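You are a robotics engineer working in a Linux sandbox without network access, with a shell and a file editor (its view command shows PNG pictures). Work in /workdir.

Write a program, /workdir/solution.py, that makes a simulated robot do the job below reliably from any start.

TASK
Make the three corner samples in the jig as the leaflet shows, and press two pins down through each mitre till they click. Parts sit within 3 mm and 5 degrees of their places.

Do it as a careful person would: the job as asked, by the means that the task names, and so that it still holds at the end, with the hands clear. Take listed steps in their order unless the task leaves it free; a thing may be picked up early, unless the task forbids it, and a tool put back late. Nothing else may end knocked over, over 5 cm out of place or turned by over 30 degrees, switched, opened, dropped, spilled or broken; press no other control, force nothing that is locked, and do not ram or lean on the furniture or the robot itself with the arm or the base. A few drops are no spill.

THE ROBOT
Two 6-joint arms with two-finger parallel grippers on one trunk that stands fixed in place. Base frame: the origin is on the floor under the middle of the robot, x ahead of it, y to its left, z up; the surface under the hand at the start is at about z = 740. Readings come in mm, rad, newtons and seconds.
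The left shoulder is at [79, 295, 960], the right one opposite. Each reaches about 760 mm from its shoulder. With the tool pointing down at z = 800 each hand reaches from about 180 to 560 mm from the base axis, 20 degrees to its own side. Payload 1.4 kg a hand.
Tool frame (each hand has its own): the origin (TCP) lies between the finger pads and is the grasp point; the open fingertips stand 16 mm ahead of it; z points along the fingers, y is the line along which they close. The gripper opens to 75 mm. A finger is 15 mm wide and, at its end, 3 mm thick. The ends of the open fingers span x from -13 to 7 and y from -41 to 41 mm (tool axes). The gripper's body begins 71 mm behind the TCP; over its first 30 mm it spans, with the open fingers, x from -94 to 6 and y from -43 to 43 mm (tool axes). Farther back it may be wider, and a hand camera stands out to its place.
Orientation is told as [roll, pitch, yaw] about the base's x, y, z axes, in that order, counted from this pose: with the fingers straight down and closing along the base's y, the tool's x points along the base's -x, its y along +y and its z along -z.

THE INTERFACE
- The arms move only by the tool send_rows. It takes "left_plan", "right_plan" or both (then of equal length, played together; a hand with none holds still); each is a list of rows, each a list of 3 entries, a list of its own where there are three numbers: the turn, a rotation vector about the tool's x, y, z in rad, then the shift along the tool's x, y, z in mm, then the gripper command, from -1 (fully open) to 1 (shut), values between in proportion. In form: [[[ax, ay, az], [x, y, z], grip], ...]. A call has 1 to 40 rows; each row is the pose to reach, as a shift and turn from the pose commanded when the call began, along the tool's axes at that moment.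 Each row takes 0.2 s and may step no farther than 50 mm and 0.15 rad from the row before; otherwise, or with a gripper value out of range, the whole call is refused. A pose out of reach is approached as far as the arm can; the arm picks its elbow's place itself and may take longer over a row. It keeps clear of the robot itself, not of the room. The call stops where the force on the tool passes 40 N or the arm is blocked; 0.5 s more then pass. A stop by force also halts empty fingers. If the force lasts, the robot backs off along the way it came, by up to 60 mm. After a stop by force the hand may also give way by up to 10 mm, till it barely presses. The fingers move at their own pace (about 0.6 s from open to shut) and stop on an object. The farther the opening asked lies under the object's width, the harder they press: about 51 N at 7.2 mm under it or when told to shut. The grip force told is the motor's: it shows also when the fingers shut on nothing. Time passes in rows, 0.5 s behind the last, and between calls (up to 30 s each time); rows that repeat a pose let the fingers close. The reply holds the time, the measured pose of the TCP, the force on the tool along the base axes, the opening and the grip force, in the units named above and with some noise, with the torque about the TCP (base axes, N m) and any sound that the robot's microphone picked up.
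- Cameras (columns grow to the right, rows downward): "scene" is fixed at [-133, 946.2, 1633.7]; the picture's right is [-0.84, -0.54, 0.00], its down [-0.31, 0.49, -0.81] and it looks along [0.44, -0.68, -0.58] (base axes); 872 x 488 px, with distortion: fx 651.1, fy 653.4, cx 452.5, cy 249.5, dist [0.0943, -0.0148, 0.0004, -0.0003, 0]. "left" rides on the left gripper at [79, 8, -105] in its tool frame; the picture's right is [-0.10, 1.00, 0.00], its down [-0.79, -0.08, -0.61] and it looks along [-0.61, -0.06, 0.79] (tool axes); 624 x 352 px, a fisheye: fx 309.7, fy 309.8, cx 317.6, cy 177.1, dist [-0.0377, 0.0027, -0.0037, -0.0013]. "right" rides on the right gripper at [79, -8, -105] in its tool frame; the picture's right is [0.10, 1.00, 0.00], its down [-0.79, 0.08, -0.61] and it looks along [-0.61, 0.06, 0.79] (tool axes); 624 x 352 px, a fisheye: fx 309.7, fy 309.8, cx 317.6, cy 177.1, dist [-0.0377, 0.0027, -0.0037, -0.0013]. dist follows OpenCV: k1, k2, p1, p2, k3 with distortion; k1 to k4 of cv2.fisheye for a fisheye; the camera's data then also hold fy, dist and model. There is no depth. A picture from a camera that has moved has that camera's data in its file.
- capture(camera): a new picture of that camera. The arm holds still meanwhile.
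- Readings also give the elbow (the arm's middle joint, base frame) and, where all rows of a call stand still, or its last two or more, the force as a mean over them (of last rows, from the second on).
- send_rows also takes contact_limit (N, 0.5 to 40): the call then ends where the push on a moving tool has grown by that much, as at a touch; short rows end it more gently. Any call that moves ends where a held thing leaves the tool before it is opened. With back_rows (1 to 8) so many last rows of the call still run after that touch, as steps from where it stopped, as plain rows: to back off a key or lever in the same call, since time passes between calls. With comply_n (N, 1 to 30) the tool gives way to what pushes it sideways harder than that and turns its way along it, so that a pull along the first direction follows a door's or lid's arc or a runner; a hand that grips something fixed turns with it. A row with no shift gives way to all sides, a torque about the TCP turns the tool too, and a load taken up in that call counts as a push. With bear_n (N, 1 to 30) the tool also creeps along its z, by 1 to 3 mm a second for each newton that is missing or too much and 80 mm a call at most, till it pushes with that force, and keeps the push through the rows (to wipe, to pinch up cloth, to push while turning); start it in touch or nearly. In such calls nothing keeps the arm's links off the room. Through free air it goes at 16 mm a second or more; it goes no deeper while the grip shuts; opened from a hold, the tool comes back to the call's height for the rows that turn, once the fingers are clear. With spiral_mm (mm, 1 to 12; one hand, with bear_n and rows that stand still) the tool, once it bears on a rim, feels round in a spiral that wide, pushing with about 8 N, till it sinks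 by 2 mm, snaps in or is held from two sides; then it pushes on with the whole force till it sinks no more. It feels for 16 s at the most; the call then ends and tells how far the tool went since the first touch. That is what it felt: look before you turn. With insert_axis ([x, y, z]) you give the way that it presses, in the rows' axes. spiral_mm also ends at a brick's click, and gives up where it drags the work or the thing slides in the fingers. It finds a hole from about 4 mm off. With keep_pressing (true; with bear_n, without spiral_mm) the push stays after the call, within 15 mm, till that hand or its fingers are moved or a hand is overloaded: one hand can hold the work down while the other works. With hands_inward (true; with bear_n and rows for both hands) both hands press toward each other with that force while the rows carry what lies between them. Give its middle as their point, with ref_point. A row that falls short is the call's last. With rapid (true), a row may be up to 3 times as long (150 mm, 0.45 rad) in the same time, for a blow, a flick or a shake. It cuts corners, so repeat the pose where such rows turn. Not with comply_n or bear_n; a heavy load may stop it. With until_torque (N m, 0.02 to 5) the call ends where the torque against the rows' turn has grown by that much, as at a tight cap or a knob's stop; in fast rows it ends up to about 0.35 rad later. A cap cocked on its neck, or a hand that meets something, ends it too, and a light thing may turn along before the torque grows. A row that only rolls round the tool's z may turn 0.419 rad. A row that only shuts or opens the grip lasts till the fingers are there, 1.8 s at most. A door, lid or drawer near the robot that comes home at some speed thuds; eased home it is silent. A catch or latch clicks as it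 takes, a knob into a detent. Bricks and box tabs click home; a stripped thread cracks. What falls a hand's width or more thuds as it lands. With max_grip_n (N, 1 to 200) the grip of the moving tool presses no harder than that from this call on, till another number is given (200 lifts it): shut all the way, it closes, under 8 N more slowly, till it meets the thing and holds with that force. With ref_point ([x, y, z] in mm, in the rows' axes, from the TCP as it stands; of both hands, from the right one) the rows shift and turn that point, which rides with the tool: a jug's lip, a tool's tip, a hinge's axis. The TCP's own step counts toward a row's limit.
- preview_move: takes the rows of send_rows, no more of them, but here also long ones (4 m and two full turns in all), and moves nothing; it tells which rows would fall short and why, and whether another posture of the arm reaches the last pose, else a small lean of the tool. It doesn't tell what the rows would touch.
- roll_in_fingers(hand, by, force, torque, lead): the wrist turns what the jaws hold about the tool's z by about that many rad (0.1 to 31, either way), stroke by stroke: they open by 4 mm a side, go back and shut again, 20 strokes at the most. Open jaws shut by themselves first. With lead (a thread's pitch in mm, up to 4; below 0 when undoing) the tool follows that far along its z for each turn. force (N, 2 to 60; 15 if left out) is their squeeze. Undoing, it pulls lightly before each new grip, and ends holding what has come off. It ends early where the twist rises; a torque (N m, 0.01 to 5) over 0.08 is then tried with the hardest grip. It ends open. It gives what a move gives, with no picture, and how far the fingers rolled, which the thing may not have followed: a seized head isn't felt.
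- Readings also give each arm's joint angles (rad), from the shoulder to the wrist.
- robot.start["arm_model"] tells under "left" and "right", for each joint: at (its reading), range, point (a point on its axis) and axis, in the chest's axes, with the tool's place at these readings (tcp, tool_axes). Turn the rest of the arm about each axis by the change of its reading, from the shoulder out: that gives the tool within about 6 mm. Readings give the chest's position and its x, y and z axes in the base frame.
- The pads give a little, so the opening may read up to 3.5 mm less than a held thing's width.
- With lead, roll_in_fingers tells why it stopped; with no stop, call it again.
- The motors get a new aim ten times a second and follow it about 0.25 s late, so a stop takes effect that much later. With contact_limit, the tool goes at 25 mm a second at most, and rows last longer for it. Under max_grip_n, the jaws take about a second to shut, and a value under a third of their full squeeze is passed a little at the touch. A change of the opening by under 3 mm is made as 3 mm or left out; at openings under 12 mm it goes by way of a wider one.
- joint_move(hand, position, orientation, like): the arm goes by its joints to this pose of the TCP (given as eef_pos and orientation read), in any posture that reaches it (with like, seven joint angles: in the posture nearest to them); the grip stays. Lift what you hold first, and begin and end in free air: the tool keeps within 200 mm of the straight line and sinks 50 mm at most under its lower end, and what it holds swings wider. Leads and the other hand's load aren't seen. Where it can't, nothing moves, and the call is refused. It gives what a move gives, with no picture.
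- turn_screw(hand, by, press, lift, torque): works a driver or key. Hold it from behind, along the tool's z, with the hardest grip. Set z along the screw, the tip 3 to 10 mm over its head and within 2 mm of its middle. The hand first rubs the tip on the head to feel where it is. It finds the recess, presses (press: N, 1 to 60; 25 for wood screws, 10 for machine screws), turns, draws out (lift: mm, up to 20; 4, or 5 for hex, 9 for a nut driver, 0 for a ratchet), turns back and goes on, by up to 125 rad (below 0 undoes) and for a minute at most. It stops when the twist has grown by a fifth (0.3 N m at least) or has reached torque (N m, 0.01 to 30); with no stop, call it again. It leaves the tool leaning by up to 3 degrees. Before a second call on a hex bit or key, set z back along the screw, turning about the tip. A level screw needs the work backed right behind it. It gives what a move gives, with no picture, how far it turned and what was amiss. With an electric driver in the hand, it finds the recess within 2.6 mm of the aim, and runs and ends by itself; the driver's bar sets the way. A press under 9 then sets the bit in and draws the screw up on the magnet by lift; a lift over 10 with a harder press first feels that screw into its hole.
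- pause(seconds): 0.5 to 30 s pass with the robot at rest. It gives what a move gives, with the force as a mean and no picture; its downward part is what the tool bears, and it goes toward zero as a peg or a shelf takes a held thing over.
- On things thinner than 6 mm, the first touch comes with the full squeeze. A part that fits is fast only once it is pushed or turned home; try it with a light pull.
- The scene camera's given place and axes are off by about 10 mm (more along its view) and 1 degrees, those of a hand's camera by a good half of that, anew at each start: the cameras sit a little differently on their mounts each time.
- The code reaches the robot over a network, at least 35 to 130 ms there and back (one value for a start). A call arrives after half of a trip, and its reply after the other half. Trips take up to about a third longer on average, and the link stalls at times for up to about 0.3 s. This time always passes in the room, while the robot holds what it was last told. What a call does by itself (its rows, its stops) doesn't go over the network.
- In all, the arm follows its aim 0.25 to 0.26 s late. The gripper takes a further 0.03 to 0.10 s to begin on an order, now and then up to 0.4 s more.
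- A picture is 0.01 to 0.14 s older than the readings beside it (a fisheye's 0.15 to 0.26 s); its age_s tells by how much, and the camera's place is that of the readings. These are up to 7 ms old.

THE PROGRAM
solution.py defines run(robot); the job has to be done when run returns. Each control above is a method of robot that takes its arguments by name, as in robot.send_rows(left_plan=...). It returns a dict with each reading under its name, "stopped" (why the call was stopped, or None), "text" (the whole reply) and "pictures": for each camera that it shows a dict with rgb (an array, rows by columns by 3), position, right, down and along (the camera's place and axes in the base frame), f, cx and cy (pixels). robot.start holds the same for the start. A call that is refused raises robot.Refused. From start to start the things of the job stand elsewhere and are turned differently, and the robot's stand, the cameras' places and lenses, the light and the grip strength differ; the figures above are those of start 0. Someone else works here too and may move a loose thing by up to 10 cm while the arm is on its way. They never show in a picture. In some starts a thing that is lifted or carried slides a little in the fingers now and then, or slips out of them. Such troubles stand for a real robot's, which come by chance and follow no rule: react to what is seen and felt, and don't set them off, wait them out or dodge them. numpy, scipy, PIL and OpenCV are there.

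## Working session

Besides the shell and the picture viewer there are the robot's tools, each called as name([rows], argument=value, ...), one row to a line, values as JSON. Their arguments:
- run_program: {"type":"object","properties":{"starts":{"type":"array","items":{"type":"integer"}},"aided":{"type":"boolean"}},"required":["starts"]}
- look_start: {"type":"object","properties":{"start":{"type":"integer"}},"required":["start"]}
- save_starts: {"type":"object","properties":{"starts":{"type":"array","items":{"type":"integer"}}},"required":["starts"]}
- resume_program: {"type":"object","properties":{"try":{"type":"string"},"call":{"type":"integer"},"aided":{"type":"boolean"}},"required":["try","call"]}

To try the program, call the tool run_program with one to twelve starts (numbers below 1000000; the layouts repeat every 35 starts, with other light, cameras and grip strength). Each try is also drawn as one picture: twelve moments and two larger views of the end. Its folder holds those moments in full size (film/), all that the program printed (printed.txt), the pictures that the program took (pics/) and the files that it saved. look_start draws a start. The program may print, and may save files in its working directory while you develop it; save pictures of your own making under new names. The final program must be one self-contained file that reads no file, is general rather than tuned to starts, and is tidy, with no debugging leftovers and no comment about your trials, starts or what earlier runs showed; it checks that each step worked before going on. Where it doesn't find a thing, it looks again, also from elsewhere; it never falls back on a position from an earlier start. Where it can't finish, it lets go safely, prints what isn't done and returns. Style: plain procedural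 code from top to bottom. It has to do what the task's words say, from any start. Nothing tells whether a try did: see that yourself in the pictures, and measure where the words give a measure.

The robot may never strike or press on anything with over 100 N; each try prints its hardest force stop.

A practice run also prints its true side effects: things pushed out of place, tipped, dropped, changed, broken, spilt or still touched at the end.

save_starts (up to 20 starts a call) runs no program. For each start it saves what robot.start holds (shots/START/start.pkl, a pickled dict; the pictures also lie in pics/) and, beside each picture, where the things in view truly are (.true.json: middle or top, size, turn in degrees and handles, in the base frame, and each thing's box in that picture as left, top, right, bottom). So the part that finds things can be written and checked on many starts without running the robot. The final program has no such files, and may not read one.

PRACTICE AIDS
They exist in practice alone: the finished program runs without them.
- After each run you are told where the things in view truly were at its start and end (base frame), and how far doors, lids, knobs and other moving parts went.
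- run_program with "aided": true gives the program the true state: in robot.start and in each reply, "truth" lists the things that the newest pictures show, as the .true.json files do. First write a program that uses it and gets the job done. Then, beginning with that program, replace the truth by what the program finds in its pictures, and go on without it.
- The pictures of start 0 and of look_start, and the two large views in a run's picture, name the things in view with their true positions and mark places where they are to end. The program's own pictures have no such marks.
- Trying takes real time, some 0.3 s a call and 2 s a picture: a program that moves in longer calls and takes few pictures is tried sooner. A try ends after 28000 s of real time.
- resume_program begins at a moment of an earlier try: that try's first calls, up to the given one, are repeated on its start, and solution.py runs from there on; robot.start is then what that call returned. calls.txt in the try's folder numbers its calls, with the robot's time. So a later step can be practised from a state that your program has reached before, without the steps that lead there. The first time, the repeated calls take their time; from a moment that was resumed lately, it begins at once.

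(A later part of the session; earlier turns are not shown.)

```bash
cd /workdir && cat src/i_loose.py && cat src/j_run.py
```

```text
# ---------------------------------------------------------------- finding a pin that has fallen

ALONG_PIN = np.r_[np.linspace(1, PIN_LENGTH - 2, 12), -5, -3, PIN_LENGTH + 2, PIN_LENGTH + 4]  # on it, then beyond its ends


def shifted(image, step):
    return cv2.warpAffine(image, np.c_[np.eye(2), step], image.shape[1::-1], borderMode=cv2.BORDER_REPLICATE)


def mark_streaks(picture):
    """Adds maps to a located picture: how far the known scene is, and for eight directions how much a thin line
    stands out at each pixel, with how much that tells."""
    uv = grid(np.arange(0, 352, 2.0), np.arange(0, 624, 2.0))[:, ::-1]
    rays, pins = pixel_rays(picture, uv), [(S['pin body'], shift(top)) for top in S['pins'] if top is not None]
    distance, _, material, normal = cast(seen_from(picture['pose'], world_items() + pins) + picture['own'], rays)
    distance = np.minimum(distance, 2000)
    free = in_frame(picture, uv) & (material != MATERIAL['hand']) & (material != MATERIAL['unknown'])
    free, plain, distance, face = [np.kron(a.reshape(176, 312), np.ones((2, 2))).astype(np.float32) for a in (
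        free, material <= MATERIAL['green'], distance, (normal * rays).sum(1) * distance + 1000 * material)]
    edgeless = np.where(cv2.morphologyEx(face, cv2.MORPH_GRADIENT, np.ones((4, 4))) < 0.1, 1, 0.15)
    plain, streaks = cv2.erode(plain, np.ones((5, 5))), []
    for c, s in zip(np.cos(np.arange(8) * np.pi / 8), np.sin(np.arange(8) * np.pi / 8)):
        middle = sum(shifted(picture['soft'], (t * c, t * s)) for t in range(-2, 3)) / 5 + 10
        left, right = shifted(middle, (-3 * s, 3 * c)), shifted(middle, (3 * s, -3 * c))
        share = ((middle - left) * (right - left)).sum(2) / (((right - left) ** 2).sum(2) + 1)
        ground = np.log(np.maximum(left + np.clip(share, -0.1, 1.1)[..., None] * (right - left), 5))
        change = np.log(middle) - ground
        greyer = -(change * unit(ground - ground.mean(2, keepdims=True))).sum(2)
        streak = np.hypot(np.maximum(greyer, 0), change.mean(2) * (0.1 + 0.4 * plain))
        tells = edgeless / (1 + (norm(np.log(left / right)) / 0.25) ** 2)
        streaks.append(np.dstack([tells * np.tanh(np.maximum(streak - 0.008, 0) / 0.05), tells]))
    picture['distance'] = cv2.erode(distance, np.ones((3, 3))) * cv2.erode(free, np.ones((7, 7)))
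    picture['streaks'] = (255 * np.vstack(streaks)).round().astype(np.uint8)


def pin_shows(pictures, heads, shanks):
    """How well the pictures show a pin with each of these heads and directions, from 0 to 1."""
    sums = np.zeros((len(heads), len(ALONG_PIN), 2)) + (0, 75)
    for picture in pictures:
        P = apply(inv(picture['pose']), heads[:, None] + ALONG_PIN[:, None] * shanks[:, None])
        uv = project(picture, P)
        way = uv[:, 11] - uv[:, 0]
        direction = np.round(np.arctan2(way[:, 1], way[:, 0]) * 8 / np.pi) % 8
        weight = in_frame(picture, uv) * (norm(P) < sample(picture['distance'], uv) + 4) * np.minimum(norm(way) / 25, 1.7)[:, None] ** 2
        sums += weight[..., None] * sample(picture['streaks'], uv + direction[:, None, None] * (0, 352))
    shown = sums[..., 0] / sums[..., 1]
    return shown[:, :12].mean(1) - 0.3 * shown[:, 12:].mean(1)


def fit_pin(pictures, heads, shanks, reach):
    """Breeds a pin's head and direction from these seeds till the pictures show it best."""
    world, random = obstacles(), np.random.default_rng(0)
    near = ((world['high'] > heads[0] - 45) & (world['low'] < heads[0] + 45)).all(1)
    for spread in np.geomspace(reach, 0.2, 14):
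        room = depths(world['planes'][near], np.vstack([heads + t * shanks for t in (0, 12, PIN_LENGTH)])).min(1, initial=9).reshape(3, -1)
        misfit = np.minimum(np.abs(room - 1.2), 5).min(0) + np.maximum(0.5 - room, 0).sum(0) + np.minimum(room[[0, 2]] - 2, 5).clip(0).sum(0) / 4
        shows = pin_shows(pictures, heads, shanks) - 0.03 * misfit
        order = np.argsort(-shows)
        best, parents = {'head': heads[order[0]], 'shank': shanks[order[0]], 'shows': shows[order[0]]}, np.resize(order[:20], 400)
        steps = random.normal(size=(2, 400, 3)) * spread * (random.random((400, 3)) < 0.7) * (np.arange(400) >= 20)[:, None]
        ends = heads[parents] + steps[0], heads[parents] + PIN_LENGTH * shanks[parents] + 0.7 * steps.sum(0)
        shanks = unit(ends[1] - ends[0])
        heads = (ends[0] + ends[1] - PIN_LENGTH * shanks) / 2
    return best


def seek_pin(pictures, place, reach):
    """The likeliest pins in the pictures within reach of a place, the best first."""
    seeds, shanks, random = [], [], np.random.default_rng(0)
    for picture in pictures:
        if 'streaks' not in picture:
            mark_streaks(picture)
        streaks = picture['streaks'][..., 0].reshape(8, 352, 624) / 255
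        strength = gaussian_filter(streaks.max(0), 2) * (picture['distance'] > 0)
        v, u = np.nonzero((strength == cv2.dilate(strength, np.ones((5, 5)))) & (strength > 0.1))
        angle, eye = streaks[:, v, u].argmax(0) * np.pi / 8, picture['pose'][:3, 3]
        ray, next_ray = [pixel_rays(picture, np.c_[u + t * np.cos(angle), v + t * np.sin(angle)]) @ picture['pose'][:3, :3].T for t in (0, 1)]
        spots = eye + ray * (picture['distance'][v, u, None] - 1)
        use = np.argsort(-strength[v, u] * (norm((spots - place)[:, :2]) < reach))[:150]
        seeds.append(spots[use])
        shanks.append(unit(np.cross(np.cross(ray, next_ray), UP))[use])
    seeds, shanks = np.repeat(np.vstack(seeds), 24, 0), np.repeat(np.vstack(shanks), 24, 0)
    shanks = unit(shanks + random.normal(size=seeds.shape) * 0.15)
    heads = seeds + random.normal(size=seeds.shape) * 0.7 - shanks * random.uniform(4, 21, (len(seeds), 1))
    shows, fits = pin_shows(pictures, heads, shanks) - (norm((seeds - place)[:, :2]) > reach), []
    for _ in range(6):
        near = norm(seeds - seeds[shows.argmax()]) < 14
        fits.append(fit_pin(pictures, heads[near], shanks[near], 3))
        shows[near] = -1
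    return sorted(fits, key=lambda fit: -fit['shows'])


def head_shows(picture, found):
    """How much wider than its shank a found pin looks, each half mm from 6 mm before its head to 6 mm beyond its tip."""
    view = inv(picture['pose'])
    P = apply(view, found['head'] + np.arange(-6, PIN_LENGTH + 6.1, 0.5)[:, None] * found['shank'])
    across = np.cross(unit(P), view[:3, :3] @ found['shank'])
    uv = project(picture, P[:, None] + np.array([-3.8, -1.5, 1.5, 3.8])[:, None] * unit(across)[:, None])
    logs = np.log(sample(picture['soft'], uv) + 10)
    wide = np.tanh(np.c_[norm(logs[:, 0] - logs[:, 1]), norm(logs[:, 3] - logs[:, 2])] / 0.3)
    bulge = np.sqrt(np.maximum(wide - 0.5 * np.roll(wide, 7, 0) - 0.5 * np.roll(wide, -7, 0), 0).prod(1))
    shown = (in_frame(picture, uv) & (norm(P)[:, None] < sample(picture['distance'], uv) + 6)).all(1)
    return bulge * shown * norm(across) * (180 / norm(P)) ** 3


def refit_pin(pictures, found, ends):
    """Fits a found pin anew with the latest pictures, and sets its head at that one of these ends where it looks widest."""
    for picture in pictures:
        if 'streaks' not in picture:
            mark_streaks(picture)
    found = fit_pin(pictures, found['head'][None], found['shank'][None], 2)
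    along = np.arange(-6, PIN_LENGTH + 6.1, 0.5)
    bulge = gaussian_filter(sum(head_shows(picture, found) for picture in pictures), 1)
    bulge += 0.08 + 1.2 * np.clip(found['shank'][2], -0.06, 0.06) * np.sign(along - PIN_LENGTH / 2)  # the head's end lies higher
    bulge *= sum(np.exp(-0.5 * ((along - end) / 2.5) ** 2) for end in ends)
    way = np.sign(PIN_LENGTH / 2 - along[bulge.argmax()])
    note('   refit', DEV['n'], '%.2f' % found['shows'], found['head'], found['shank'], along[bulge.argmax()], '%.2f %.2f' % (bulge[:37].max(), bulge[37:].max()), loose_truth(found))
    head = found['head'] + (along[bulge.argmax()] - 0.5 * way) * found['shank']
    return dict(found, head=head, shank=way * found['shank'], sure=abs(bulge[:37].max() - bulge[37:].max()) > 0.17)


def near_viewpoints(hand, place):
    """Postures from which the hand has a near and free view of a place: joint angles, and the camera's poses."""
    mount, world, views = S[hand]['mount'], obstacles(), []
    for yaw, pitch, distance in grid(np.arange(-2, 2.1, 0.4), np.arange(-0.5, 0.6, 0.25), [175, 215, 260]):
        T = tool_pose(place, yaw, pitch) @ shift(-mount[:3, 3] - distance * unit(16 * UP - mount[:3, 3]))
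        q, ray = joints_for(hand, T), apply(inv(T @ mount), place)
        if q is not None and posture_cost(q) < 1.5 and clearance(world, hand_solids(T, 75), 15) == 15:
            if cast(seen_from(T @ mount, world_items()), unit(ray)[None])[0][0] > distance - 3 and arm_clearance(world, hand, q) > 0:
                views.append((q, T @ mount))
    return [np.array(part) for part in zip(*views)] or viewpoints(hand)


def find_pin(hand, place):
    """Looks for a fallen pin, first round the place where it was lost. Gives it with the pictures of it, or None."""
    pictures, spots = [], grid(np.arange(-200, 201, 20.0), np.arange(-440, 441, 20.0), [8.0])
    spots[(np.abs(spots[:, :2] - (JIG_X, 0)) < (15, 180)).all(1), 2] = SAMPLE_TOP
    for reach in (45, 70, 100, 100, 150, 220, 400, 400):
        for _ in range(2 if pictures else 3):
            look_for(spots[norm((spots - place)[:, :2]) < reach], 220, pictures)
        found = seek_pin(pictures, place, reach + 25)[0]
        note('  seek', reach, DEV['n'], '%.2f' % found['shows'], found['head'], found['shank'], loose_truth(found))
        if found['shows'] > 0.3:
            middle = found['head'] + PIN_LENGTH / 2 * found['shank']
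            views = {hand: near_viewpoints(hand, middle)}
            for _ in range(2):
                look_for(middle[None], 170, pictures, views)
            found = refit_pin(pictures, found, (0.5, PIN_LENGTH - 0.5))
            if found['shows'] > 0.66 or found['shows'] > 0.5 and found['sure']:
                return dict(found, pictures=pictures[-4:])
    return None


# ---------------------------------------------------------------- taking up a pin that has fallen

STRIP_X, STRIP_HALF, STRIP_TOP = -59.7, 12.1, 11.6


def grip_spot(found, along):
    """The point of a found pin's axis so far from its head, at the height that it has on what it lies on."""
    spot = found['head'] + along * found['shank']
    room = cast(seen_from(shift(spot + 4 * UP), world_items()), -UP[None])[0][0] - 4
    return spot + (2 - 0.055 * along - room) * UP * (room < 4.5 and abs(found['shank'][2]) < 0.25)


def pin_grip_choices(hand, found, head_cost):
    """The tool's turns for a grip on a fallen pin, each with how far from the head it grips and its pitch, the best first."""
    choices, skews = [], [0, -0.15, 0.15, -0.3, 0.3, -0.6, 0.6, -0.9, 0.9]
    for half, skew, pitch, roll in grid([0, np.pi], skews, np.arange(-0.4, 0.9, 0.1), [0, -0.13, 0.13]):
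        R = rot_z(np.arctan2(*found['shank'][1::-1]) + half + skew) @ rot_x(roll) @ rot_y(-pitch) @ DOWN
        x, y, z = found['shank'] @ R
        q = inverse(hand, S[hand]['stand'] @ pose(R, found['head']) @ shift(-14 * UP))
        cost = 4 * pitch ** 2 + 100 * roll ** 2 + posture_cost(q)
        lean = abs(np.arctan2(x, z) - 0.33) - 0.47  # what the arm can't take off the pin's lean
        if joint_margins(q).min() > 0 and abs(y) < 0.32 and lean < 1.46:
            choices.append((cost + head_cost + 15 * y ** 2 + 25 * max(lean - 0.9, 0) ** 2, 0.5, pitch, R))
        if joint_margins(q).min() > -0.1:
            choices += [(cost + 2 + 3 * y ** 2 + along / 10, along, pitch, R) for along in (9, 13, 17)]
    return [choice[1:] for choice in sorted(choices, key=lambda choice: choice[0])]


def fits(hand, world, T, opening):
    return clearance(world, hand_solids(T, opening), 1) > 0.2 and joints_for(hand, T) is not None


def open_place(hand, world, R, pad, shank, y):
    """The tool's pose for laying a pin that it holds by the shank into the open, along the strip if it can. Or None."""
    way = unit(np.cross(R[:, 1], UP) * (np.cross(R[:, 1], UP) @ shank))
    turns = np.arange(-3, 3.1, 0.25)
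    ways = np.array([rot_z(turn) @ way for turn in turns])
    for turn in turns[np.argsort(0.1 * np.abs(turns) - np.abs(ways[:, 1]) - ways @ (0.2, 0.3 * SIDE[hand], 0))]:
        T = pose(rot_z(turn) @ R, (CORRIDOR_X, np.clip(y, -200, 200), 4)) @ shift(-pad)
        if fits(hand, world, T, 13) and fits(hand, world, shift(20 * UP) @ T, 13):
            return T
    return None


def plan_pin_grip(hand, found, head_cost):
    """How to grip a fallen pin by its head or else, to move it into the open, by its shank. None if neither can be done."""
    world = obstacles()
    for along, pitch, R in pin_grip_choices(hand, found, head_cost):
        spot, pad = grip_spot(found, along), np.array([0.3 + np.clip(13 * pitch, -3.3, 3.6 if along < 1 else 4.6), 0, 12])
        fingers = hand_solids(pose(R, spot + 0.2 * UP) @ shift(-pad), 4)[:2]
        pad[2] += np.clip(-clearance(world, fingers, 0.5) / -R[2, 2], 0, 2.9 if along < 1 else 3.4)
        for opening, aside in ((11, 0), (11, -2), (11, 2), (7, -1), (7, 1))[:3 if along < 1 else 5]:
            opening += 14 * (found['shank'] @ R)[1] ** 2
            T = pose(R, spot) @ shift(-pad - (0, aside, 0))
            if all(fits(hand, world, shift(height * UP) @ T, opening + 1) for height in (0.9 + 4 * abs(R[2, 1]), 25)):
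                place = open_place(hand, world, R, pad, found['shank'], spot[1]) if along > 1 else T
                if place is not None:
                    return {'turn': R, 'pad': pad + (0, aside, 0), 'along': along, 'opening': opening, 'open place': place}
    return None


def grip_fallen_pin(hand, found, grip):
    """Shuts the fingers slowly on a fallen pin with their tips on the ground, and lifts it. Gives it in the tool's frame."""
    R, pad, S[hand]['opening'] = grip['turn'], grip['pad'], grip['opening']
    move_to(hand, pose(R, grip_spot(found, grip['along']) + 25 * UP) @ shift(-pad))
    found.update(refit_pin(found['pictures'] + [look(hand)], found, (0.5,)))
    spot = grip_spot(found, grip['along'])
    slide_to(hand, pose(R, spot + 7 * UP) @ shift(-pad))
    height = aim_over(hand, pad, R, lambda picture: spot) or apply(tool_now(hand), pad)[2] - spot[2]
    dip(hand, pad, height + (5 if pad[2] > 12.5 else 0))
    if grip['opening'] > 10:
        set_gap(hand, 7.0)
    tool = look(hand, True)['tool']
    note('   down', DEV['n'], apply(tool, pad) - spot, pad, S[hand]['gap'], S[hand]['force'], loose_truth(found))
    for force in (7, 200):
        set_gap(hand, 0.0, max_grip_n=force)
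    head, shank = apply(inv(tool), spot) * (1, 0, 1), found['shank'] @ tool[:3, :3]
    note('   shut', S[hand]['gap'], S['reply'][hand + '_finger_force'], head, shank)
    ease(hand)
    slide_to(hand, shift(20 * UP) @ tool_now(hand), 5)
    return {'head': head, 'tip': head + PIN_LENGTH * shank}


def leaning_pose(pin, foot, lean, pitch, length=PIN_LENGTH):
    """The pose of a pitched tool whose pin leans away from the robot over a foot."""
    head = foot + (length * np.sin(lean), 0, max(PIN_LENGTH * np.cos(lean), 4.5))
    return tool_pose(head, 0, pitch) @ shift(-pin['head'])


def plan_swing(hand, pin, foot, lie, pitch):
    """The pin's first lean and the tool's first and last pitch for standing it up over a foot, or None."""
    world, pitches, side = obstacles(), grid(np.arange(-0.4, 0.85, 0.1), np.arange(0, 0.95, 0.1)), np.sign(lie - pitch)
    for first, last in pitches[np.argsort(np.abs(lie - pitches[:, 0]) + 2 * np.abs(pitch - pitches[:, 1]))]:
        lean = side * max(side * (lie - first), 1.05)  # the board flattens a steeper pin, so that its tip is sure to be low
        tools = [leaning_pose(pin, foot, *state) for state in ((lean, first, 29), (lean, first), (0.5 * side, first), (0, last))]
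        tools.append(shift((-30 * max(side, 0), 0, 30)) @ tools[2])  # where the arm aims to push
        if all(fits(hand, world, shift(-1.3 * UP) @ T, 3) for T in tools):
            return lean, first, last
    return None


def stand_pin(hand, pin, y, pitch):
    """Turns a pin between the pads till it hangs straight down from a tool of about that pitch.

    Its tip is set against the strip's side, and its head is pushed up over the tip, step by step. Tells whether it did.
    """
    lie = np.arctan2(*(pin['tip'] - pin['head'])[::2])
    side = np.sign(lie - pitch)
    foot = np.array([STRIP_X + side * (STRIP_HALF + 0.6), y, 2.0])
    plan = abs(lie - pitch) > 0.15 and plan_swing(hand, pin, foot, lie, pitch)
    if not plan:
        return False
    (lean, now, last), push, went = plan, 0.0, True
    move_to(hand, shift(20 * UP) @ leaning_pose(pin, foot, lean, now, 29))
    look(hand)
    slide_to(hand, leaning_pose(pin, foot, lean, now, 29), 5)
    settle(hand, leaning_pose(pin, foot, lean, now, 26), pin['head'], (1.5, 1, 0.03), 4)
    note('   swing', DEV['n'], 'lie %.2f first %.2f last %.2f' % (lie, now, last), loose_truth(None, tool_now(hand), pin))
    for step in range(16):
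        before, goal = lean, side * max(side * lean - 0.22 * (step > 0), 0)
        now += np.clip(last - now, -0.2, 0.2) * (abs(lean) < 0.6 or not went)
        force = np.array([-np.clip(3.5 * np.sin(goal) + side * push, -8, 8), 0, 0])
        went = follow(hand, [joints_toward(hand, leaning_pose(pin, foot, goal, now))] * 2, leading(hand, pin['head'], force))
        tool = look(hand, True)['tool']
        away = np.clip(side * (apply(tool, pin['head'])[0] - foot[0]) / (PIN_LENGTH - 0.7), -1, 1)
        lean = side * min(np.arcsin(away), side * before + 0.08, 1.45)
        note('    lean %.2f pitch %.2f' % (lean, now), force[0].round(1), apply(tool, pin['head']) - foot, S[hand]['force'], S[hand]['gap'], loose_truth(None, tool, pin)[:30])
        if side * lean < 0.1 and abs(last - now) < 0.01 or not holds_pin(hand):
            break
        push = push + 1 if step and side * (before - lean) < 0.06 and side * lean > 0.1 else 0.6 * push
    across = (pin['tip'] - pin['head'])[1] / 2
    lean *= 1.8 if side * lean < 0 else 1  # past upright it turns about the strip's edge
    way = np.array([-np.sin(lean), 0, -np.cos(lean)]) @ tool[:3, :3] * (1, 0, 1)
    pin['tip'] = pin['head'] + (0, across, 0) + np.sqrt(PIN_LENGTH ** 2 - across ** 2) * unit(way)
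    note('   swung', DEV['n'], loose_truth(None, tool, pin))
    ease(hand)
    slide_to(hand, shift((4 * side, 0, 20)) @ tool_now(hand), 5)
    return True


def recover_pin(hand, place, y, pitch):
    """Finds a pin that was lost over a place and takes it up by its head. Gives it in the tool's frame, or None."""
    moved = missed = False
    for _ in range(8):
        found = find_pin(hand, place)
        grip = found and plan_pin_grip(hand, found, -5 if moved else 6 * (missed or not found['sure']))
        note('  fallen', found and (found['head'], found['shank']), grip and (grip['along'], grip['pad'], grip['turn'][:, 2], grip['turn'][:, 1]))
        if grip is None:
            return None
        park(OTHER[hand])
        pin, moved = grip_fallen_pin(hand, found, grip), grip['along'] > 1
        if moved:
            move_to(hand, shift(20 * UP) @ grip['open place'])
            look(hand)
            slide_to(hand, grip['open place'], 5)
            set_gap(hand, 12.0)
            slide_to(hand, shift(20 * UP) @ tool_now(hand))
        elif holds_pin(hand):
            stand_pin(hand, pin, y, pitch)
            if holds_pin(hand):
                doubt_pin(pin, 1.5, 1.5, 4)
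                return pin
        place, missed = apply(tool_at(hand, S[hand]['shut at']), HEAD_IN_HAND), not moved
    return None


def retake_pin(hand, name, y, yaw, pitch):
    """Takes up the pin that the hand has just lost, be it in its hole or fallen. Gives it in the tool's frame, or None."""
    place = apply(tool_at(hand, S[hand]['shut at']), HEAD_IN_HAND)
    note('  PIN LOST', place, extra())
    pin = norm(place - S['holes'][name] - 15 * UP) < 20 and take_pin(hand, S['holes'][name] + 16 * UP, yaw, pitch, (0,))
    if pin:
        doubt_pin(pin, 1.5, 2, 3)
    return pin or recover_pin(hand, place, y, pitch)


def ready_pin(hand, pin, name, y, pick_yaw, yaw, pitch):
    """Measures the held pin; if it has shifted in the fingers, it is stood up as needed and its tip is felt.
    Gives the tool's turn for setting it in its hole, or None if it is held too badly for that."""
    for attempt in range(5):
        seen = inspect_pin(hand, pin, y, pick_yaw)
        if not holds_pin(hand) or pin['shifted'] and not seen:
            return None
        R = upright_turn(hand, pin, name, yaw, pitch)
        lean = np.arccos(min((R @ unit(pin['head'] - pin['tip']))[2], 1))
        note('   ready', seen, pin['shifted'], pin['head'], pin['tip'], 'lean %.2f room %.1f' % (lean, head_room(pin, R)), held_truth(pin))
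        if lean > 0.17 and attempt < 3 and stand_pin(hand, pin, y, pitch):
            doubt_pin(pin, 1.5, 1.5, 4)
        elif lean > 0.35 or head_room(pin, R) > 12:
            return None
        elif pin['shifted']:
            feel_tip(hand, pin, name, R)
        else:
            return R
    return None


def set_pin(k, name):
    """Brings a pin from the strip through a hole. Tells whether it clicked home."""
    plan = plan_pin(k, name)
    note('pin', name, plan and (plan[0], np.round(plan[1:], 2)), 't %.0f' % S['reply']['clock'], DEV.update(hole=name) or '')
    if plan is None:
        return False
    hand, pitch, pick_yaw, yaw = plan
    park(OTHER[hand])
    y, S['drift'], deadline = PIN_PLACES[k][1], rot_z(yaw) @ (0.45, 0, 0), S['reply']['clock'] + PIN_PATIENCE
    pin, S['pins'][k], S['clicked'] = take_pin(hand, S['pins'][k], pick_yaw, pitch, (0, 1, 2)), None, False
    for aside in PIN_SEARCH:
        pin = pin if pin and holds_pin(hand) else retake_pin(hand, name, y, yaw, pitch)
        if not pin:
            return False
        R = ready_pin(hand, pin, name, y, pick_yaw, yaw, pitch)
        if R is None and holds_pin(hand):
            lay_down_pin(hand, pin, y, pick_yaw, pitch)
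        height = None if R is None else enter_hole(hand, pin, name, R, rot_z(yaw) @ (*aside, 0))
        if height is not None and drive_pin(hand, name, height + 1, yaw, pitch):
            return True
        if S['reply']['clock'] > deadline:
            break
    if holds_pin(hand):
        lay_down_pin(hand, pin, y, pick_yaw, pitch)
    return False


# ---------------------------------------------------------------- the job

def station_legs(colour):
    return [leg for leg in S['legs'] if leg['colour'] == colour]


def do_job():
    """The leaflet's steps: the uprights, the lying legs, the outer pins and the inner pins."""
    survey()
    if S['board'][0, 3] > 555:
        draw_board_near()
    for kind in LEG_AXES:
        for colour in 2 * LEG_COLOURS:
            upright, lying = station_legs(colour)
            leg = upright if kind == 'upright' else lying
            if not leg['seated'] and (leg is upright or upright['seated']):
                seat_leg(leg)
    from_left = sorted(S['holes'], key=lambda name: -S['holes'][name][1])
    for name in S['holes']:
        if all(leg['seated'] for leg in station_legs(name[0])) and set_pin(from_left.index(name), name):
            S['pinned'].append(name)


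def let_go(hand):
    """Sets down on the board what the hand still holds."""
    if S[hand]['holds']:
        put(hand, {})
    elif holds_pin(hand):
        lay_down_pin(hand, {'head': HEAD_IN_HAND, 'tip': HEAD_IN_HAND + PIN_LENGTH * UP}, 60 * SIDE[hand], 0, 0.2)


def run(robot):
    begin(robot)
    try:
        do_job()
    except (robot.Refused, ArithmeticError, LookupError, TypeError, ValueError) as error:
        note(__import__('traceback').format_exc())
        print(f'The job was broken off: {error!r}')
    for hand in HANDS:
        let_go(hand)
        park(hand)
    undone = [f"the {leg['colour']} {leg['kind']} leg is not in the jig" for leg in S['legs'] if not leg['seated']]
    undone += [f"the {colour} sample's {('outer', 'inner')[k]} pin is not home" for colour, k in S['holes']
               if (colour, k) not in S['pinned']]
    print('Not done: ' + '; '.join(undone) + '.' if undone else 'All three samples are made and pinned.')
```

```bash
cd /workdir && cat src/d_arm.py && sed -n 1,140p src/e_plan.py
```

```text
# ---------------------------------------------------------------- where the hands truly are

ERROR_SPREAD = np.r_[0.05, [0.03] * 5, 30, 30, 10, [0.015] * 2, 0.002, 0.002, 0.02, 0.02, [3] * 3, [0.01] * 3, [0.008] * 6,
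                     0.001, 0.0005, 0.0003, 0.0005, 0.0005, 0.0005]
LOCAL_SPREAD = np.array([0.6, 0.6, 0.6, 0.002, 0.002, 0.002])
PICTURE_SPREAD = np.array([0.2, 0.2, 0.2, 0.0007, 0.0007, 0.0007])


def error_terms(hand, q, play):
    """How joint offsets, the stand, sag, the tool's seat, gearing and play each would displace the tool."""
    T, points, _ = chain(hand, q)
    J, R, zero = jacobian(hand, q), T[:3, :3], np.zeros((3, 3))
    stand = np.block([[np.eye(3), np.cross(np.eye(3), T[:3, 3] - points[0]).T], [zero, np.eye(3)]])
    return np.hstack([J, stand[:, :5], (J * gravity_torques(hand, q))[:, 1:5], np.block([[R, zero], [zero, R]]),
                      J * (q - [0, 0.5, 1.5, 1, 1.57, 0]), J * play]) * ERROR_SPREAD


def error_links(arm, q, terms):
    """Covariance between the error at q and the errors seen so far."""
    near = np.exp(-0.5 * (norm(arm['seen q'] - q) / 0.4) ** 2)
    return terms @ arm['seen terms'].T + np.kron(near, np.diag(LOCAL_SPREAD ** 2))


def learn_error(hand, T, noise):
    """Takes in that the tool was seen at T with this covariance (base axes)."""
    arm = S[hand]
    arm['seen'].append((arm['q'], error_terms(hand, arm['q'], arm['play']), offset(S['board'] @ T, forward(hand, arm['q'])), noise))
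    if len(arm['seen']) > 60:
        apart = norm(arm['seen q'][:, None] - arm['seen q']) + np.tril(np.full((60, 60), np.inf))
        del arm['seen'][apart[:-8].min(1).argmin()]
    arm['seen q'], arm['seen terms'] = np.array([s[0] for s in arm['seen']]), np.vstack([s[1] for s in arm['seen']])
    K = np.vstack([error_links(arm, q, terms) for q, terms, _, _ in arm['seen']])
    for k, seen in enumerate(arm['seen']):
        K[6 * k:6 * k + 6, 6 * k:6 * k + 6] += seen[3] + np.diag(PICTURE_SPREAD ** 2)
    arm['seen inverse'] = np.linalg.inv(K)
    arm['seen weights'] = arm['seen inverse'] @ np.concatenate([s[2] for s in arm['seen']])
    arm['stand'] = shift(-(arm['seen weights'] @ arm['seen terms'] * ERROR_SPREAD)[6:9]) @ S['board']


def error_at(hand, q, play=0.0):
    arm = S[hand]
    return error_links(arm, q, error_terms(hand, q, play)) @ arm['seen weights'] if arm['seen'] else np.zeros(6)


def error_doubt(hand):
    """Covariance of the tool's present true pose (base axes)."""
    arm = S[hand]
    terms = error_terms(hand, arm['q'], arm['play'])
    doubt = terms @ terms.T + np.diag(LOCAL_SPREAD ** 2 + PICTURE_SPREAD ** 2)
    if arm['seen']:
        links = error_links(arm, arm['q'], terms)
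        doubt -= links @ arm['seen inverse'] @ links.T
    return doubt


def tool_at(hand, q, play=0.0):
    return inv(S['board']) @ nudged(forward(hand, q), error_at(hand, q, play))


def tool_now(hand):
    return tool_at(hand, S[hand]['q'], S[hand]['play'])


def joints_toward(hand, T):
    """The joint readings at which the tool truly is at T, be they in range or not."""
    goal = S['board'] @ T
    q = inverse(hand, goal)
    for _ in range(3 if q[2] < 0.9 else 2):
        q = inverse(hand, nudged(goal, -error_at(hand, q)))
    return q


def joints_for(hand, T):
    q = joints_toward(hand, T)
    return q if joint_margins(q).min() > 0.03 else None


def world_items():
    items = [(S['board body'], EYE), (S['jig body'], S['jig'])]
    return items + [(leg['body'], leg['pose']) for leg in S['legs'] if leg['pose'] is not None]


def carried_items(hand, T):
    arm = S[hand]
    return hand_items(T, arm['gap']) + ([(arm['holds']['body'], T @ arm['grasp'])] if arm['holds'] else [])


def seen_from(camera, items):
    view = inv(camera)
    return [(body, view @ T) for body, T in items]


def blueness(picture):
    """About 1 where the picture has the board's colour, about -1 elsewhere."""
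    logs = np.log(picture['soft'] + 10)
    blue = logs[..., 2] - logs[..., 1]
    return np.clip((blue - np.percentile(blue[logs.mean(2) > 4], 93) + 0.14) / 0.06, -1, 1).astype(np.float32)


def align_roughly(picture, camera, own, span):
    """Turns the camera till the board's blue lies where the picture is blue."""
    uv = grid(np.arange(6, 620, 7.0), np.arange(4, 350, 7.0))
    rays = pixel_rays(picture, uv)
    free = in_frame(picture, uv) & (cast(own, rays)[1] < 0)
    rays, seen = rays[free], sample(blueness(picture), uv[free])
    rows, columns = np.arange(-60, 410, 4.0), np.arange(-60, 690, 4.0)
    wide = pixel_rays(picture, grid(rows, columns)[:, ::-1])
    for reach, n in ((span, 11), (span / 4, 7)):
        due = cast(seen_from(camera, world_items()), wide)[2] == MATERIAL['blue']
        due = cv2.GaussianBlur(2 * due.reshape(len(rows), -1).astype(np.float32) - 1, (0, 0), 0.8)
        turns = grid(*[np.linspace(-reach, reach, n)] * 3)
        scores = [(sample(due, (project(picture, rays @ rot_vec(w).T) + 60) / 4) * seen).mean() - 0.3 * w @ w for w in turns]
        camera = camera @ pose(rot_vec(turns[np.argmax(scores)]))
    return camera


def listen(reply):
    S['clicked'] |= 'snap' in reply['text']
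    return reply


def capture(camera):
    return prepared(listen(S['robot'].capture(camera=camera))['pictures'][camera])


def locate(hand, picture, strained=False):
    """Finds the camera's true pose from the board and the jig, and learns the error of an unstrained arm from it."""
    arm = S[hand]
    mount, expected = arm['mount'], tool_now(hand)
    picture['own'] = own = seen_from(mount, carried_items(hand, EYE))
    axes = np.kron(np.eye(2), (S['board'] @ expected)[:3, :3])
    doubt = axes.T @ error_doubt(hand) @ axes + np.diag([2, 2, 2, 0.004, 0.004, 0.004]) ** 2 * strained
    blur = np.sqrt(np.trace(doubt[:3, :3]) / 200 ** 2 + np.trace(doubt[3:, 3:])) * picture['f']
    world = world_items()

    def views(T):
        return [(picture, seen_from(T @ mount, world) + own, (0, 1))]

    best = None
    for span in (0, 0.11) if blur < 10 else (0.11, 0.2):
        if span:
            start = align_roughly(picture, expected @ mount, own, span) @ inv(mount)
            fit = refine(start, views, firmness(15, 15, 15, 0.05, 0.05, 0.05), (20, 10, 6, 3))
        else:
            fit = refine(expected, views, np.linalg.inv(9 * doubt), (10, 5, 3) if blur > 2.5 else (5, 3))
        if best is None or fit['score'] > best['score'] + 0.05:
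            best = fit
        if best['score'] > 0.42 or best['due'] < 25:
            break
    picture['located'] = best['score'] > 0.36 and best['due'] > 25
    if picture['located'] and not strained:
        learn_error(hand, best['pose'], axes @ np.linalg.inv(best['gained'] / 8 + firmness(50, 50, 50, 0.2, 0.2, 0.2)) @ axes.T)
    picture['fit'], picture['hand'] = best, hand
    picture['tool'] = best['pose'] if picture['located'] else expected
    picture['pose'] = picture['tool'] @ mount
    return picture


def look(hand, strained=False):
    return locate(hand, capture(hand), strained)


def find_mount(hand, picture):
    """How the camera truly sits on its gripper, from the fingers' outlines in its picture."""
    def views(mount):
        return [(picture, seen_from(mount, hand_items(EYE, S[hand]['gap'])), (0, 1))]

    told, fits = inv(forward(hand, S[hand]['q'])) @ picture['told'], []
    for step in sorted(grid([0, -6, 6], [0, -5, 5], [0, -6, 6]).tolist(), key=np.linalg.norm):
        fits.append(refine(shift(step) @ told, views, firmness(3.5, 3.5, 6.5, 0.006, 0.006, 0.006), (30, 16, 8, 4, 3)))
        if fits[-1]['score'] > 0.44:
            break
    return max(fits, key=lambda fit: fit['score'])['pose']


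def find_board(pictures):
    """The board's pose in the base frame, roughly, from where the hands' cameras see its blue and its wood."""
    spots, seen = [], []
    for hand, picture in pictures.items():
        uv = grid(np.arange(6, 620, 9.0), np.arange(4, 350, 9.0))
        rays = pixel_rays(picture, uv)
        down = rays @ picture['told'][:3, :3].T
        use = in_frame(picture, uv) & (down[:, 2] < -0.35)
        use &= cast(seen_from(S[hand]['mount'], hand_items(EYE, S[hand]['gap'])), rays)[1] < 0
        eye = picture['told'][:3, 3]
        spots.append((eye + down[use] * (755 - eye[2]) / down[use, 2:])[:, :2])
        logs = np.log(sample(picture['soft'], uv[use]) + 10)
        seen.append(np.c_[sample(blueness(picture), uv[use]), np.clip((logs[:, 0] - logs[:, 2] - 0.3) / 0.15, 0, 1)])
    spots, seen = np.vstack(spots), np.vstack(seen)
    cells = grid(np.arange(-500, 501, 5.0), np.arange(-700, 701, 5.0), [3.0])
    wood = np.any([((cells > low) & (cells < high)).all(1) for body in (S['board body'], S['jig body'])
                   for low, high in zip(body['low'], body['high'])], 0)
    blue = (np.abs(cells[:, :2]) < [165, 430]).all(1) & ~wood
    behind_jig = (np.abs(cells[:, :2] - [160, 0]) < [60, 230]).all(1)
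    due = np.c_[np.where(blue, 1, -1), np.where(wood, 3, -3 * blue)] * ~behind_jig[:, None]
    due = cv2.GaussianBlur(due.reshape(201, 281, 2).astype(np.float32), (0, 0), 1.5)
    best = np.array([480.0, 0.0, 0.0])
    for reach, counts in (((220, 360, 0.3), (23, 31, 7)), ((24, 30, 0.06), (7, 7, 7))):
        tries = best + grid(*[np.linspace(-r, r, n) for r, n in zip(reach, counts)])
        scores = [(sample(due, (((spots - (x, y)) @ rot_z(yaw)[:2, :2] + (500, 700)) / 5)[:, ::-1]) * seen).sum()
                  for x, y, yaw in tries]
        best = tries[np.argmax(scores)]
    return pose(rot_z(best[2]), (best[0], best[1], 749))


# ---------------------------------------------------------------- moving the arms

STIFFNESS = np.array([80.0, 80.0, 80.0, 11.0, 11.0, 11.0])  # N m per rad
PLAY = np.array([33, 7, 1, 5, 13, 5]) * 1e-4  # a motor turns this far to either side before its link follows
LEAST_SLIP = np.array([0.002, 0.005, 0.005, 0.005, 0.004, 0.004])
SLIP_SPREAD = np.array([0.0014, 0.003, 0.004, 0.0035, 0.0022, 0.0023])


def friction_lead(hand, ways, q=None):
    """How far each joint's aim has to lead for the joint to slide one way (1 or -1), or to rest at ease (0)."""
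    load = abs(gravity_torques(hand, S[hand]['q'] if q is None else q)[1])
    return np.array([0, -2, -2, 0, 0, 0]) * 1e-3 + ways * np.array([8, 5.5 + 1.1 * load, 8, 10.3, 11, 7.2]) * 1e-3


def take_readings(reply):
    S['reply'] = listen(reply)
    for hand in HANDS:
        arm = S[hand]
        T = pose(Rotation.from_euler('xyz', reply[hand + '_orientation']).as_matrix() @ DOWN, reply[hand + '_eef_pos'])
        q = np.delete(reply[hand + '_joint angles'], 2)
        scale = np.array([1 / 0.08] * 3 + [1 / 0.0004] * 3)  # the pose is told more finely than the joints are
        A = np.vstack([jacobian(hand, q) * scale[:, None], np.eye(6) / 0.0005])
        q = q + np.linalg.lstsq(A, np.r_[offset(T, forward(hand, q)) * scale, np.zeros(6)], rcond=None)[0]
        arm['q'] = np.clip(arm.get('q', q), q - PLAY, q + PLAY)
        arm['play'] = (q - arm['q']) / PLAY
        if arm.get('gap', 75) > 1:
            arm['shut at'] = arm['q']
        arm['gap'] = reply[hand + '_finger_gap']
        arm['force'] = np.array(reply.get(hand + '_mean force') or reply[hand + '_ft_force'])
        arm.setdefault('aim', arm['q'])


def rows_for(hand, aims):
    back, grip = inv(forward(hand, S[hand]['aim'])), 1 - S[hand]['opening'] / 37.5
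    steps = [untwist(back @ forward(hand, q)) for q in aims]
    return [[step[3:].tolist(), step[:3].tolist(), grip] for step in steps]


def send(hand, aims, **options):
    """Sends joint aims, one a row where they lie near enough together. Tells whether all of them ran."""
    aims = np.clip(aims, JOINT_LOW - [0, 0, 0.1, 0, 0, 0], JOINT_HIGH)
    aims = [q for a, b in zip([S[hand]['aim'], *aims], aims) for q in between(hand, a, b, 45, 0.14)]
    for k in range(0, len(aims), 40):
        part = aims[k:k + 40]
        reply = S['robot'].send_rows(**{hand + '_plan': rows_for(hand, part)}, **options)
        S[hand]['aim'] = part[-1]
        take_readings(reply)
        if reply['stopped'] or 'short' in reply['text'] or 'out of reach' in reply['text']:
            note('  STOP', hand, reply['stopped'], extra(), tool_now(hand)[:3, 3])
            S[hand].update(aim=S[hand]['q'], stopped=True)
            return False
    return True


def between(hand, a, b, step, turn=0.11):
    """Evenly spaced joint angles after a, up to b."""
    probes = [forward(hand, q) for q in np.linspace(a, b, 5)]
    moves = np.array([offset(y, x) for x, y in zip(probes, probes[1:])])
    n = int(np.ceil(4 * max(norm(moves[:, :3]).max() / step, norm(moves[:, 3:]).max() / turn, 1e-6)))
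    return list(np.linspace(a, b, n + 1)[1:])


def follow(hand, path, extra=0.0):
    """Runs through joint angles, with each joint's aim leading by its friction's lag, and comes to rest."""
    arm = S[hand]
    lead, last, aims = friction_lead(hand, 0), arm['q'], []
    for q in path:
        moving = np.abs(q - last) > 0.0015
        lead = np.where(moving, friction_lead(hand, np.sign(q - last), q), lead)
        last = np.where(moving, q, last)
        aims.append(last + lead + extra)
    return send(hand, aims + aims[-1:])


def jump(hand, q):
    """Goes to joint angles by the robot's own joint move."""
    T = forward(hand, q)
    try:
        reply = S['robot'].joint_move(hand=hand, position=T[:3, 3].tolist(), like=np.insert(q, 2, 0).tolist(),
                                      orientation=Rotation.from_matrix(T[:3, :3] @ DOWN).as_euler('xyz').tolist())
    except S['robot'].Refused:
        note('  REFUSED', sys.exc_info()[1])
        send(hand, [q])
        return
    take_readings(reply)
    note('  STOP jump', hand, reply['stopped']) if reply['stopped'] else None
    S[hand].update(aim=S[hand]['q'] if reply['stopped'] else q, stopped=bool(reply['stopped']))


def ease(hand):
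    """Takes the strain off all joints."""
    send(hand, [S[hand]['q'] + friction_lead(hand, 0)])


def rest(hand):
    """Eases an arm in free air. Rows only add to the last aim, so their errors add up; a joint move sets the aim anew."""
    jump(hand, S[hand]['q'] + friction_lead(hand, 0))


def set_gap(hand, opening, **options):
    S[hand]['opening'] = opening
    return send(hand, [S[hand]['aim']] * 4, **options)


def line(hand, goal, step=10.0):
    """Joint angles along the straight way from the tool's present pose to the goal; None if part is out of reach."""
    start = tool_now(hand)
    way = offset(goal, start)
    n = int(np.ceil(max(norm(way[:3]) / step, norm(way[3:]) / 0.06, 1e-6)))
    path = [joints_for(hand, nudged(start, way * k / n)) for k in range(1, n + 1)]
    return None if any(q is None for q in path) else path


def board_jacobian(hand, point):
    return np.kron(np.eye(2), S['board'][:3, :3].T) @ jacobian(hand, S[hand]['q'], point)


def settle(hand, goal, point, within, tries, slope=UP):
    """Brings a point of the tool to where it is with the tool at goal, within (across the slope, in height, in turn).

    The joints stick and slip, so each try moves only those that promise most and leaves the others at ease.
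    """
    arm, urge, metric = S[hand], np.zeros(6), np.eye(6)
    metric[:2, 2] = -slope[:2]
    metric /= np.repeat(within, (2, 1, 3))[:, None]
    choices = grid(*[(False, True)] * 6)[1:]
    for _ in range(tries):
        miss = metric @ offset(goal @ shift(point), tool_now(hand) @ shift(point))
        if max(norm(miss[:2]), abs(miss[2]), norm(miss[3:])) < 1:
            break
        J = metric @ board_jacobian(hand, point)
        steps = np.linalg.solve((J.T @ J) * choices[:, None] * choices[..., None] + np.eye(6), ((J.T @ miss) * choices)[..., None])[..., 0]
        steps = np.sign(steps) * np.maximum(np.abs(steps), LEAST_SLIP) * choices
        step = steps[np.argmin(norm(miss - steps @ J.T) ** 2 + choices @ (norm(J.T) * SLIP_SPREAD) ** 2)]
        before = arm['q']
        urge = np.where(urge * step > 0, urge, 0)
        send(hand, [before + step + friction_lead(hand, np.sign(step)) + urge])
        urge = np.where((arm['q'] - before) * step < 0.35 * step ** 2, urge + np.sign(step) * 0.6 * LEAST_SLIP, 0)


def begin(robot):
    S.clear()
    S.update(robot=robot, jig=EYE, leaflet=shift((215, 0, 0)), pins=list(PIN_PLACES), seeking=True, pinned=[],
             failed=[], clicked=False)
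    build_models()
    S['legs'] = [{'kind': kind, 'colour': colour, 'body': S['leg body'][kind, colour], 'pose': None, 'seated': False,
                  'last seen': None} for kind in LEG_AXES for colour in LEG_COLOURS]
    S['holes'] = {(colour, k): np.array([JIG_X, STATION_Y[colour] + y, SAMPLE_TOP])
                  for k, y in enumerate(HOLES_Y) for colour in LEG_COLOURS}
    for hand in HANDS:
        S[hand] = {'seen': [], 'holds': None, 'opening': 75.0, 'stopped': False}
    take_readings(robot.start)
    pictures = {hand: prepared(robot.start['pictures'][hand]) for hand in HANDS}
    for hand, picture in pictures.items():
        S[hand]['mount'], S[hand]['lens'] = find_mount(hand, picture), picture
        S[hand]['open view'] = open_view(hand)
    S['board'] = find_board(pictures)
    for hand, picture in pictures.items():
        locate(hand, picture)


# ---------------------------------------------------------------- keeping clear of things

def missing_legs():
    return [leg for leg in S['legs'] if leg['pose'] is None and all(S[hand]['holds'] is not leg for hand in HANDS)]


def solids_of(items):
    corners = np.vstack([apply(T, body['corners']) for body, T in items])
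    return {'planes': np.vstack([body['planes'][:, np.arange(8) % body['planes'].shape[1]] @ inv(T) for body, T in items]),
            'low': corners.min(1), 'high': corners.max(1), 'frame': np.vstack([apply(T, body['frame']) for body, T in items])}


def obstacles(without=None):
    """All that stands in the room, in one set of solids."""
    items = [(S['board body'], EYE), (S['jig body'], S['jig']), (S['room body'], EYE), (S['leaflet body'], S['leaflet']),
             (S['shelf body'], inv(S['board']))]
    items += [(leg['body'], leg['pose']) for leg in S['legs'] if leg['pose'] is not None and leg is not without]
    items += [(S['pin body'], shift(top)) for top in S['pins'] if top is not None]
    return solids_of(items + [(S['unseen body'], EYE)] * S['seeking'])


def clearance(world, items, far=10.0):
    """The least distance between the items and the world's solids, up to far."""
    least = far
    for body, T in items:
        points = apply(T, body['frame'])
        low, high = points.min(0) - far, points.max(0) + far
        near = ((world['high'] > low) & (world['low'] < high)).all(1)
        if near.any():
            others = world['frame'][world['frame'][:, 2] > low[2]]
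            others = others[((others > low) & (others < high)).all(1)]
            least = min(least, depths(world['planes'][near], points).min(),
                        depths(body['planes'], apply(inv(T), others)).min(initial=far))
    return least


def hand_solids(T, gap):
    return hand_items(T, gap)[:2] + [(S['housing body'], T)]


def arm_clearance(world, hand, q):
    joints = apply(inv(S['board']), chain(hand, q)[1])
    return depths(world['planes'], np.vstack([np.linspace(joints[2], joints[3], 5), joints[4]])).min() - 50


def raised(hand, q, height):
    """Joint angles with the tool so much higher, and as much nearer as that takes."""
    T = forward(hand, q)
    inward = unit([60 - T[0, 3], 300 * SIDE[hand] - T[1, 3], 0])
    for pull in range(0, 200, 15):
        higher = inverse(hand, shift(height * UP + pull * inward) @ T)
        if joint_margins(higher).min() > 0.02:
            return higher
    return q - [0, height / 450, 0, 0, 0, 0]


def route(hand, goal):
    """Joint angles from here to the goal, low but clear of all that is known. A held pin may point any way."""
    arm, world = S[hand], obstacles()

    def room(q):
        T = tool_at(hand, q)
        held = [(arm['holds']['body'], T @ arm['grasp'])] if arm['holds'] else [(S['pin fan body'], T)] * holds_pin(hand)
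        return min(clearance(world, hand_solids(T, arm['gap']) + held, 30), arm_clearance(world, hand, q))

    ends = [(forward(hand, q)[:3, 3], room(q)) for q in (arm['q'], goal)]
    best = -np.inf, None
    for rise, fall in sorted(grid(*[[0, 40, 90, 160]] * 2).tolist(), key=sum):
        corners = [arm['q'], raised(hand, arm['q'], rise), raised(hand, goal, fall), goal]
        path = [q for a, b in zip(corners, corners[1:]) for q in between(hand, a, b, 22, 0.12)]
        spare = np.inf
        for q in path:
            place = forward(hand, q)[:3, 3]
            spare = min(spare, room(q) - min([28] + [0.7 * free - 1 + 0.12 * norm(place - end) for end, free in ends]))
            if spare < min(best[0], 0):
                break
        if spare > best[0]:
            best = spare, path
        if spare >= 0:
            break
    return best[1]


# ---------------------------------------------------------------- choosing grasps

PAD = np.array([0.5, 0.0, 11.0])  # the point of the pads that is set on a leg
BACK_OFF = shift((0, 0, -45))
MOVE_COST = 3.0


def leg_grasps(kind):
    """Tool poses in a leg's frame, with the width that is gripped and a cost."""
    thick, wide, long = np.eye(3)[LEG_AXES[kind]]
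    spots = [(thick, wide, w * wide + a * long, 17.8, 0.15 * (w > 5) + (a / 70) ** 2)
             for w in (10, 2) for a in range(-40, 31, 10) if a < 26 + w]
    spots += [(wide, thick, t * thick + a * long, 29.8, 0.3 + (a / 70) ** 2) for t in (-2, 2) for a in (-35, -20, -5, 10)]
    corners = S['leg body'][kind, 'red']['corners'].reshape(-1, 3)
    grasps = []
    for closing, other, spot, width, cost in spots:
        for angle in np.radians(np.arange(0, 360, 10)):
            z = np.cos(angle) * long + np.sin(angle) * other
            if ((corners - spot) @ z).min() > -56:
                for y in (closing, -closing):
                    R = np.column_stack([np.cross(y, z), y, z])
                    grasps.append((pose(R, spot - R @ PAD), width, cost))
    return dict(zip(('pose', 'width', 'cost'), map(np.array, zip(*grasps))))


def posture_cost(q):
    """Grows as the arm stretches out, the wrist rolls aside or a joint nears its stop."""
    tight = np.maximum(0.35 - joint_margins(q), 0) / 0.25
    return (tight ** 2).sum(-1) + np.maximum(1.15 - q[..., 2], 0) ** 2 * 1.5 + 0.4 * (q[..., 4] - np.pi / 2) ** 2


def tools_at(place, grasps):
    """The tool's poses for grasps of a leg at a place; a skew turns each about its pads."""
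    T = place['pose'] @ grasps
    pads = T[..., :3, :3] @ PAD + T[..., :3, 3]
    T[..., :3, :3] = place.get('skew', np.eye(3)) @ T[..., :3, :3]
    T[..., :3, 3] = pads - T[..., :3, :3] @ PAD
    return T


def rough_costs(place, grasps):
    """For each hand and grasp at a place: a cost by lean and posture, endless where it clearly cannot be had."""
    T = tools_at(place, grasps['pose'])
    costs = np.full((2, len(T)), np.inf, np.float32)
    lowest = (T[:, 2, :3] @ S['housing body']['corners'][:, :8].reshape(-1, 3).T).min(1) + T[:, 2, 3]
    tips = T[:, 2, 3] + 16 * T[:, 2, 2] - 6 * np.abs(T[:, 2, 0]) - np.abs(T[:, 2, 1]) * (grasps['width'] / 2 + 5)
    usable = np.nonzero((T[:, 2, 2] < 0.05) & (np.abs(T[:, 2, 1]) < 0.8) & (np.minimum(lowest, tips) > place['floor']))[0]
    lean = np.arccos(np.clip(-T[usable, 2, 2], -1, 1))
    for k, hand in enumerate(HANDS):
        q = inverse(hand, S[hand]['stand'] @ T[usable])
        cost = place['cost'] + grasps['cost'][usable] + 0.7 * lean ** 2 + posture_cost(q) + 0.25
        costs[k, usable] = np.where(joint_margins(q).min(1) > -0.05, cost, np.inf)
    return costs.ravel()
```

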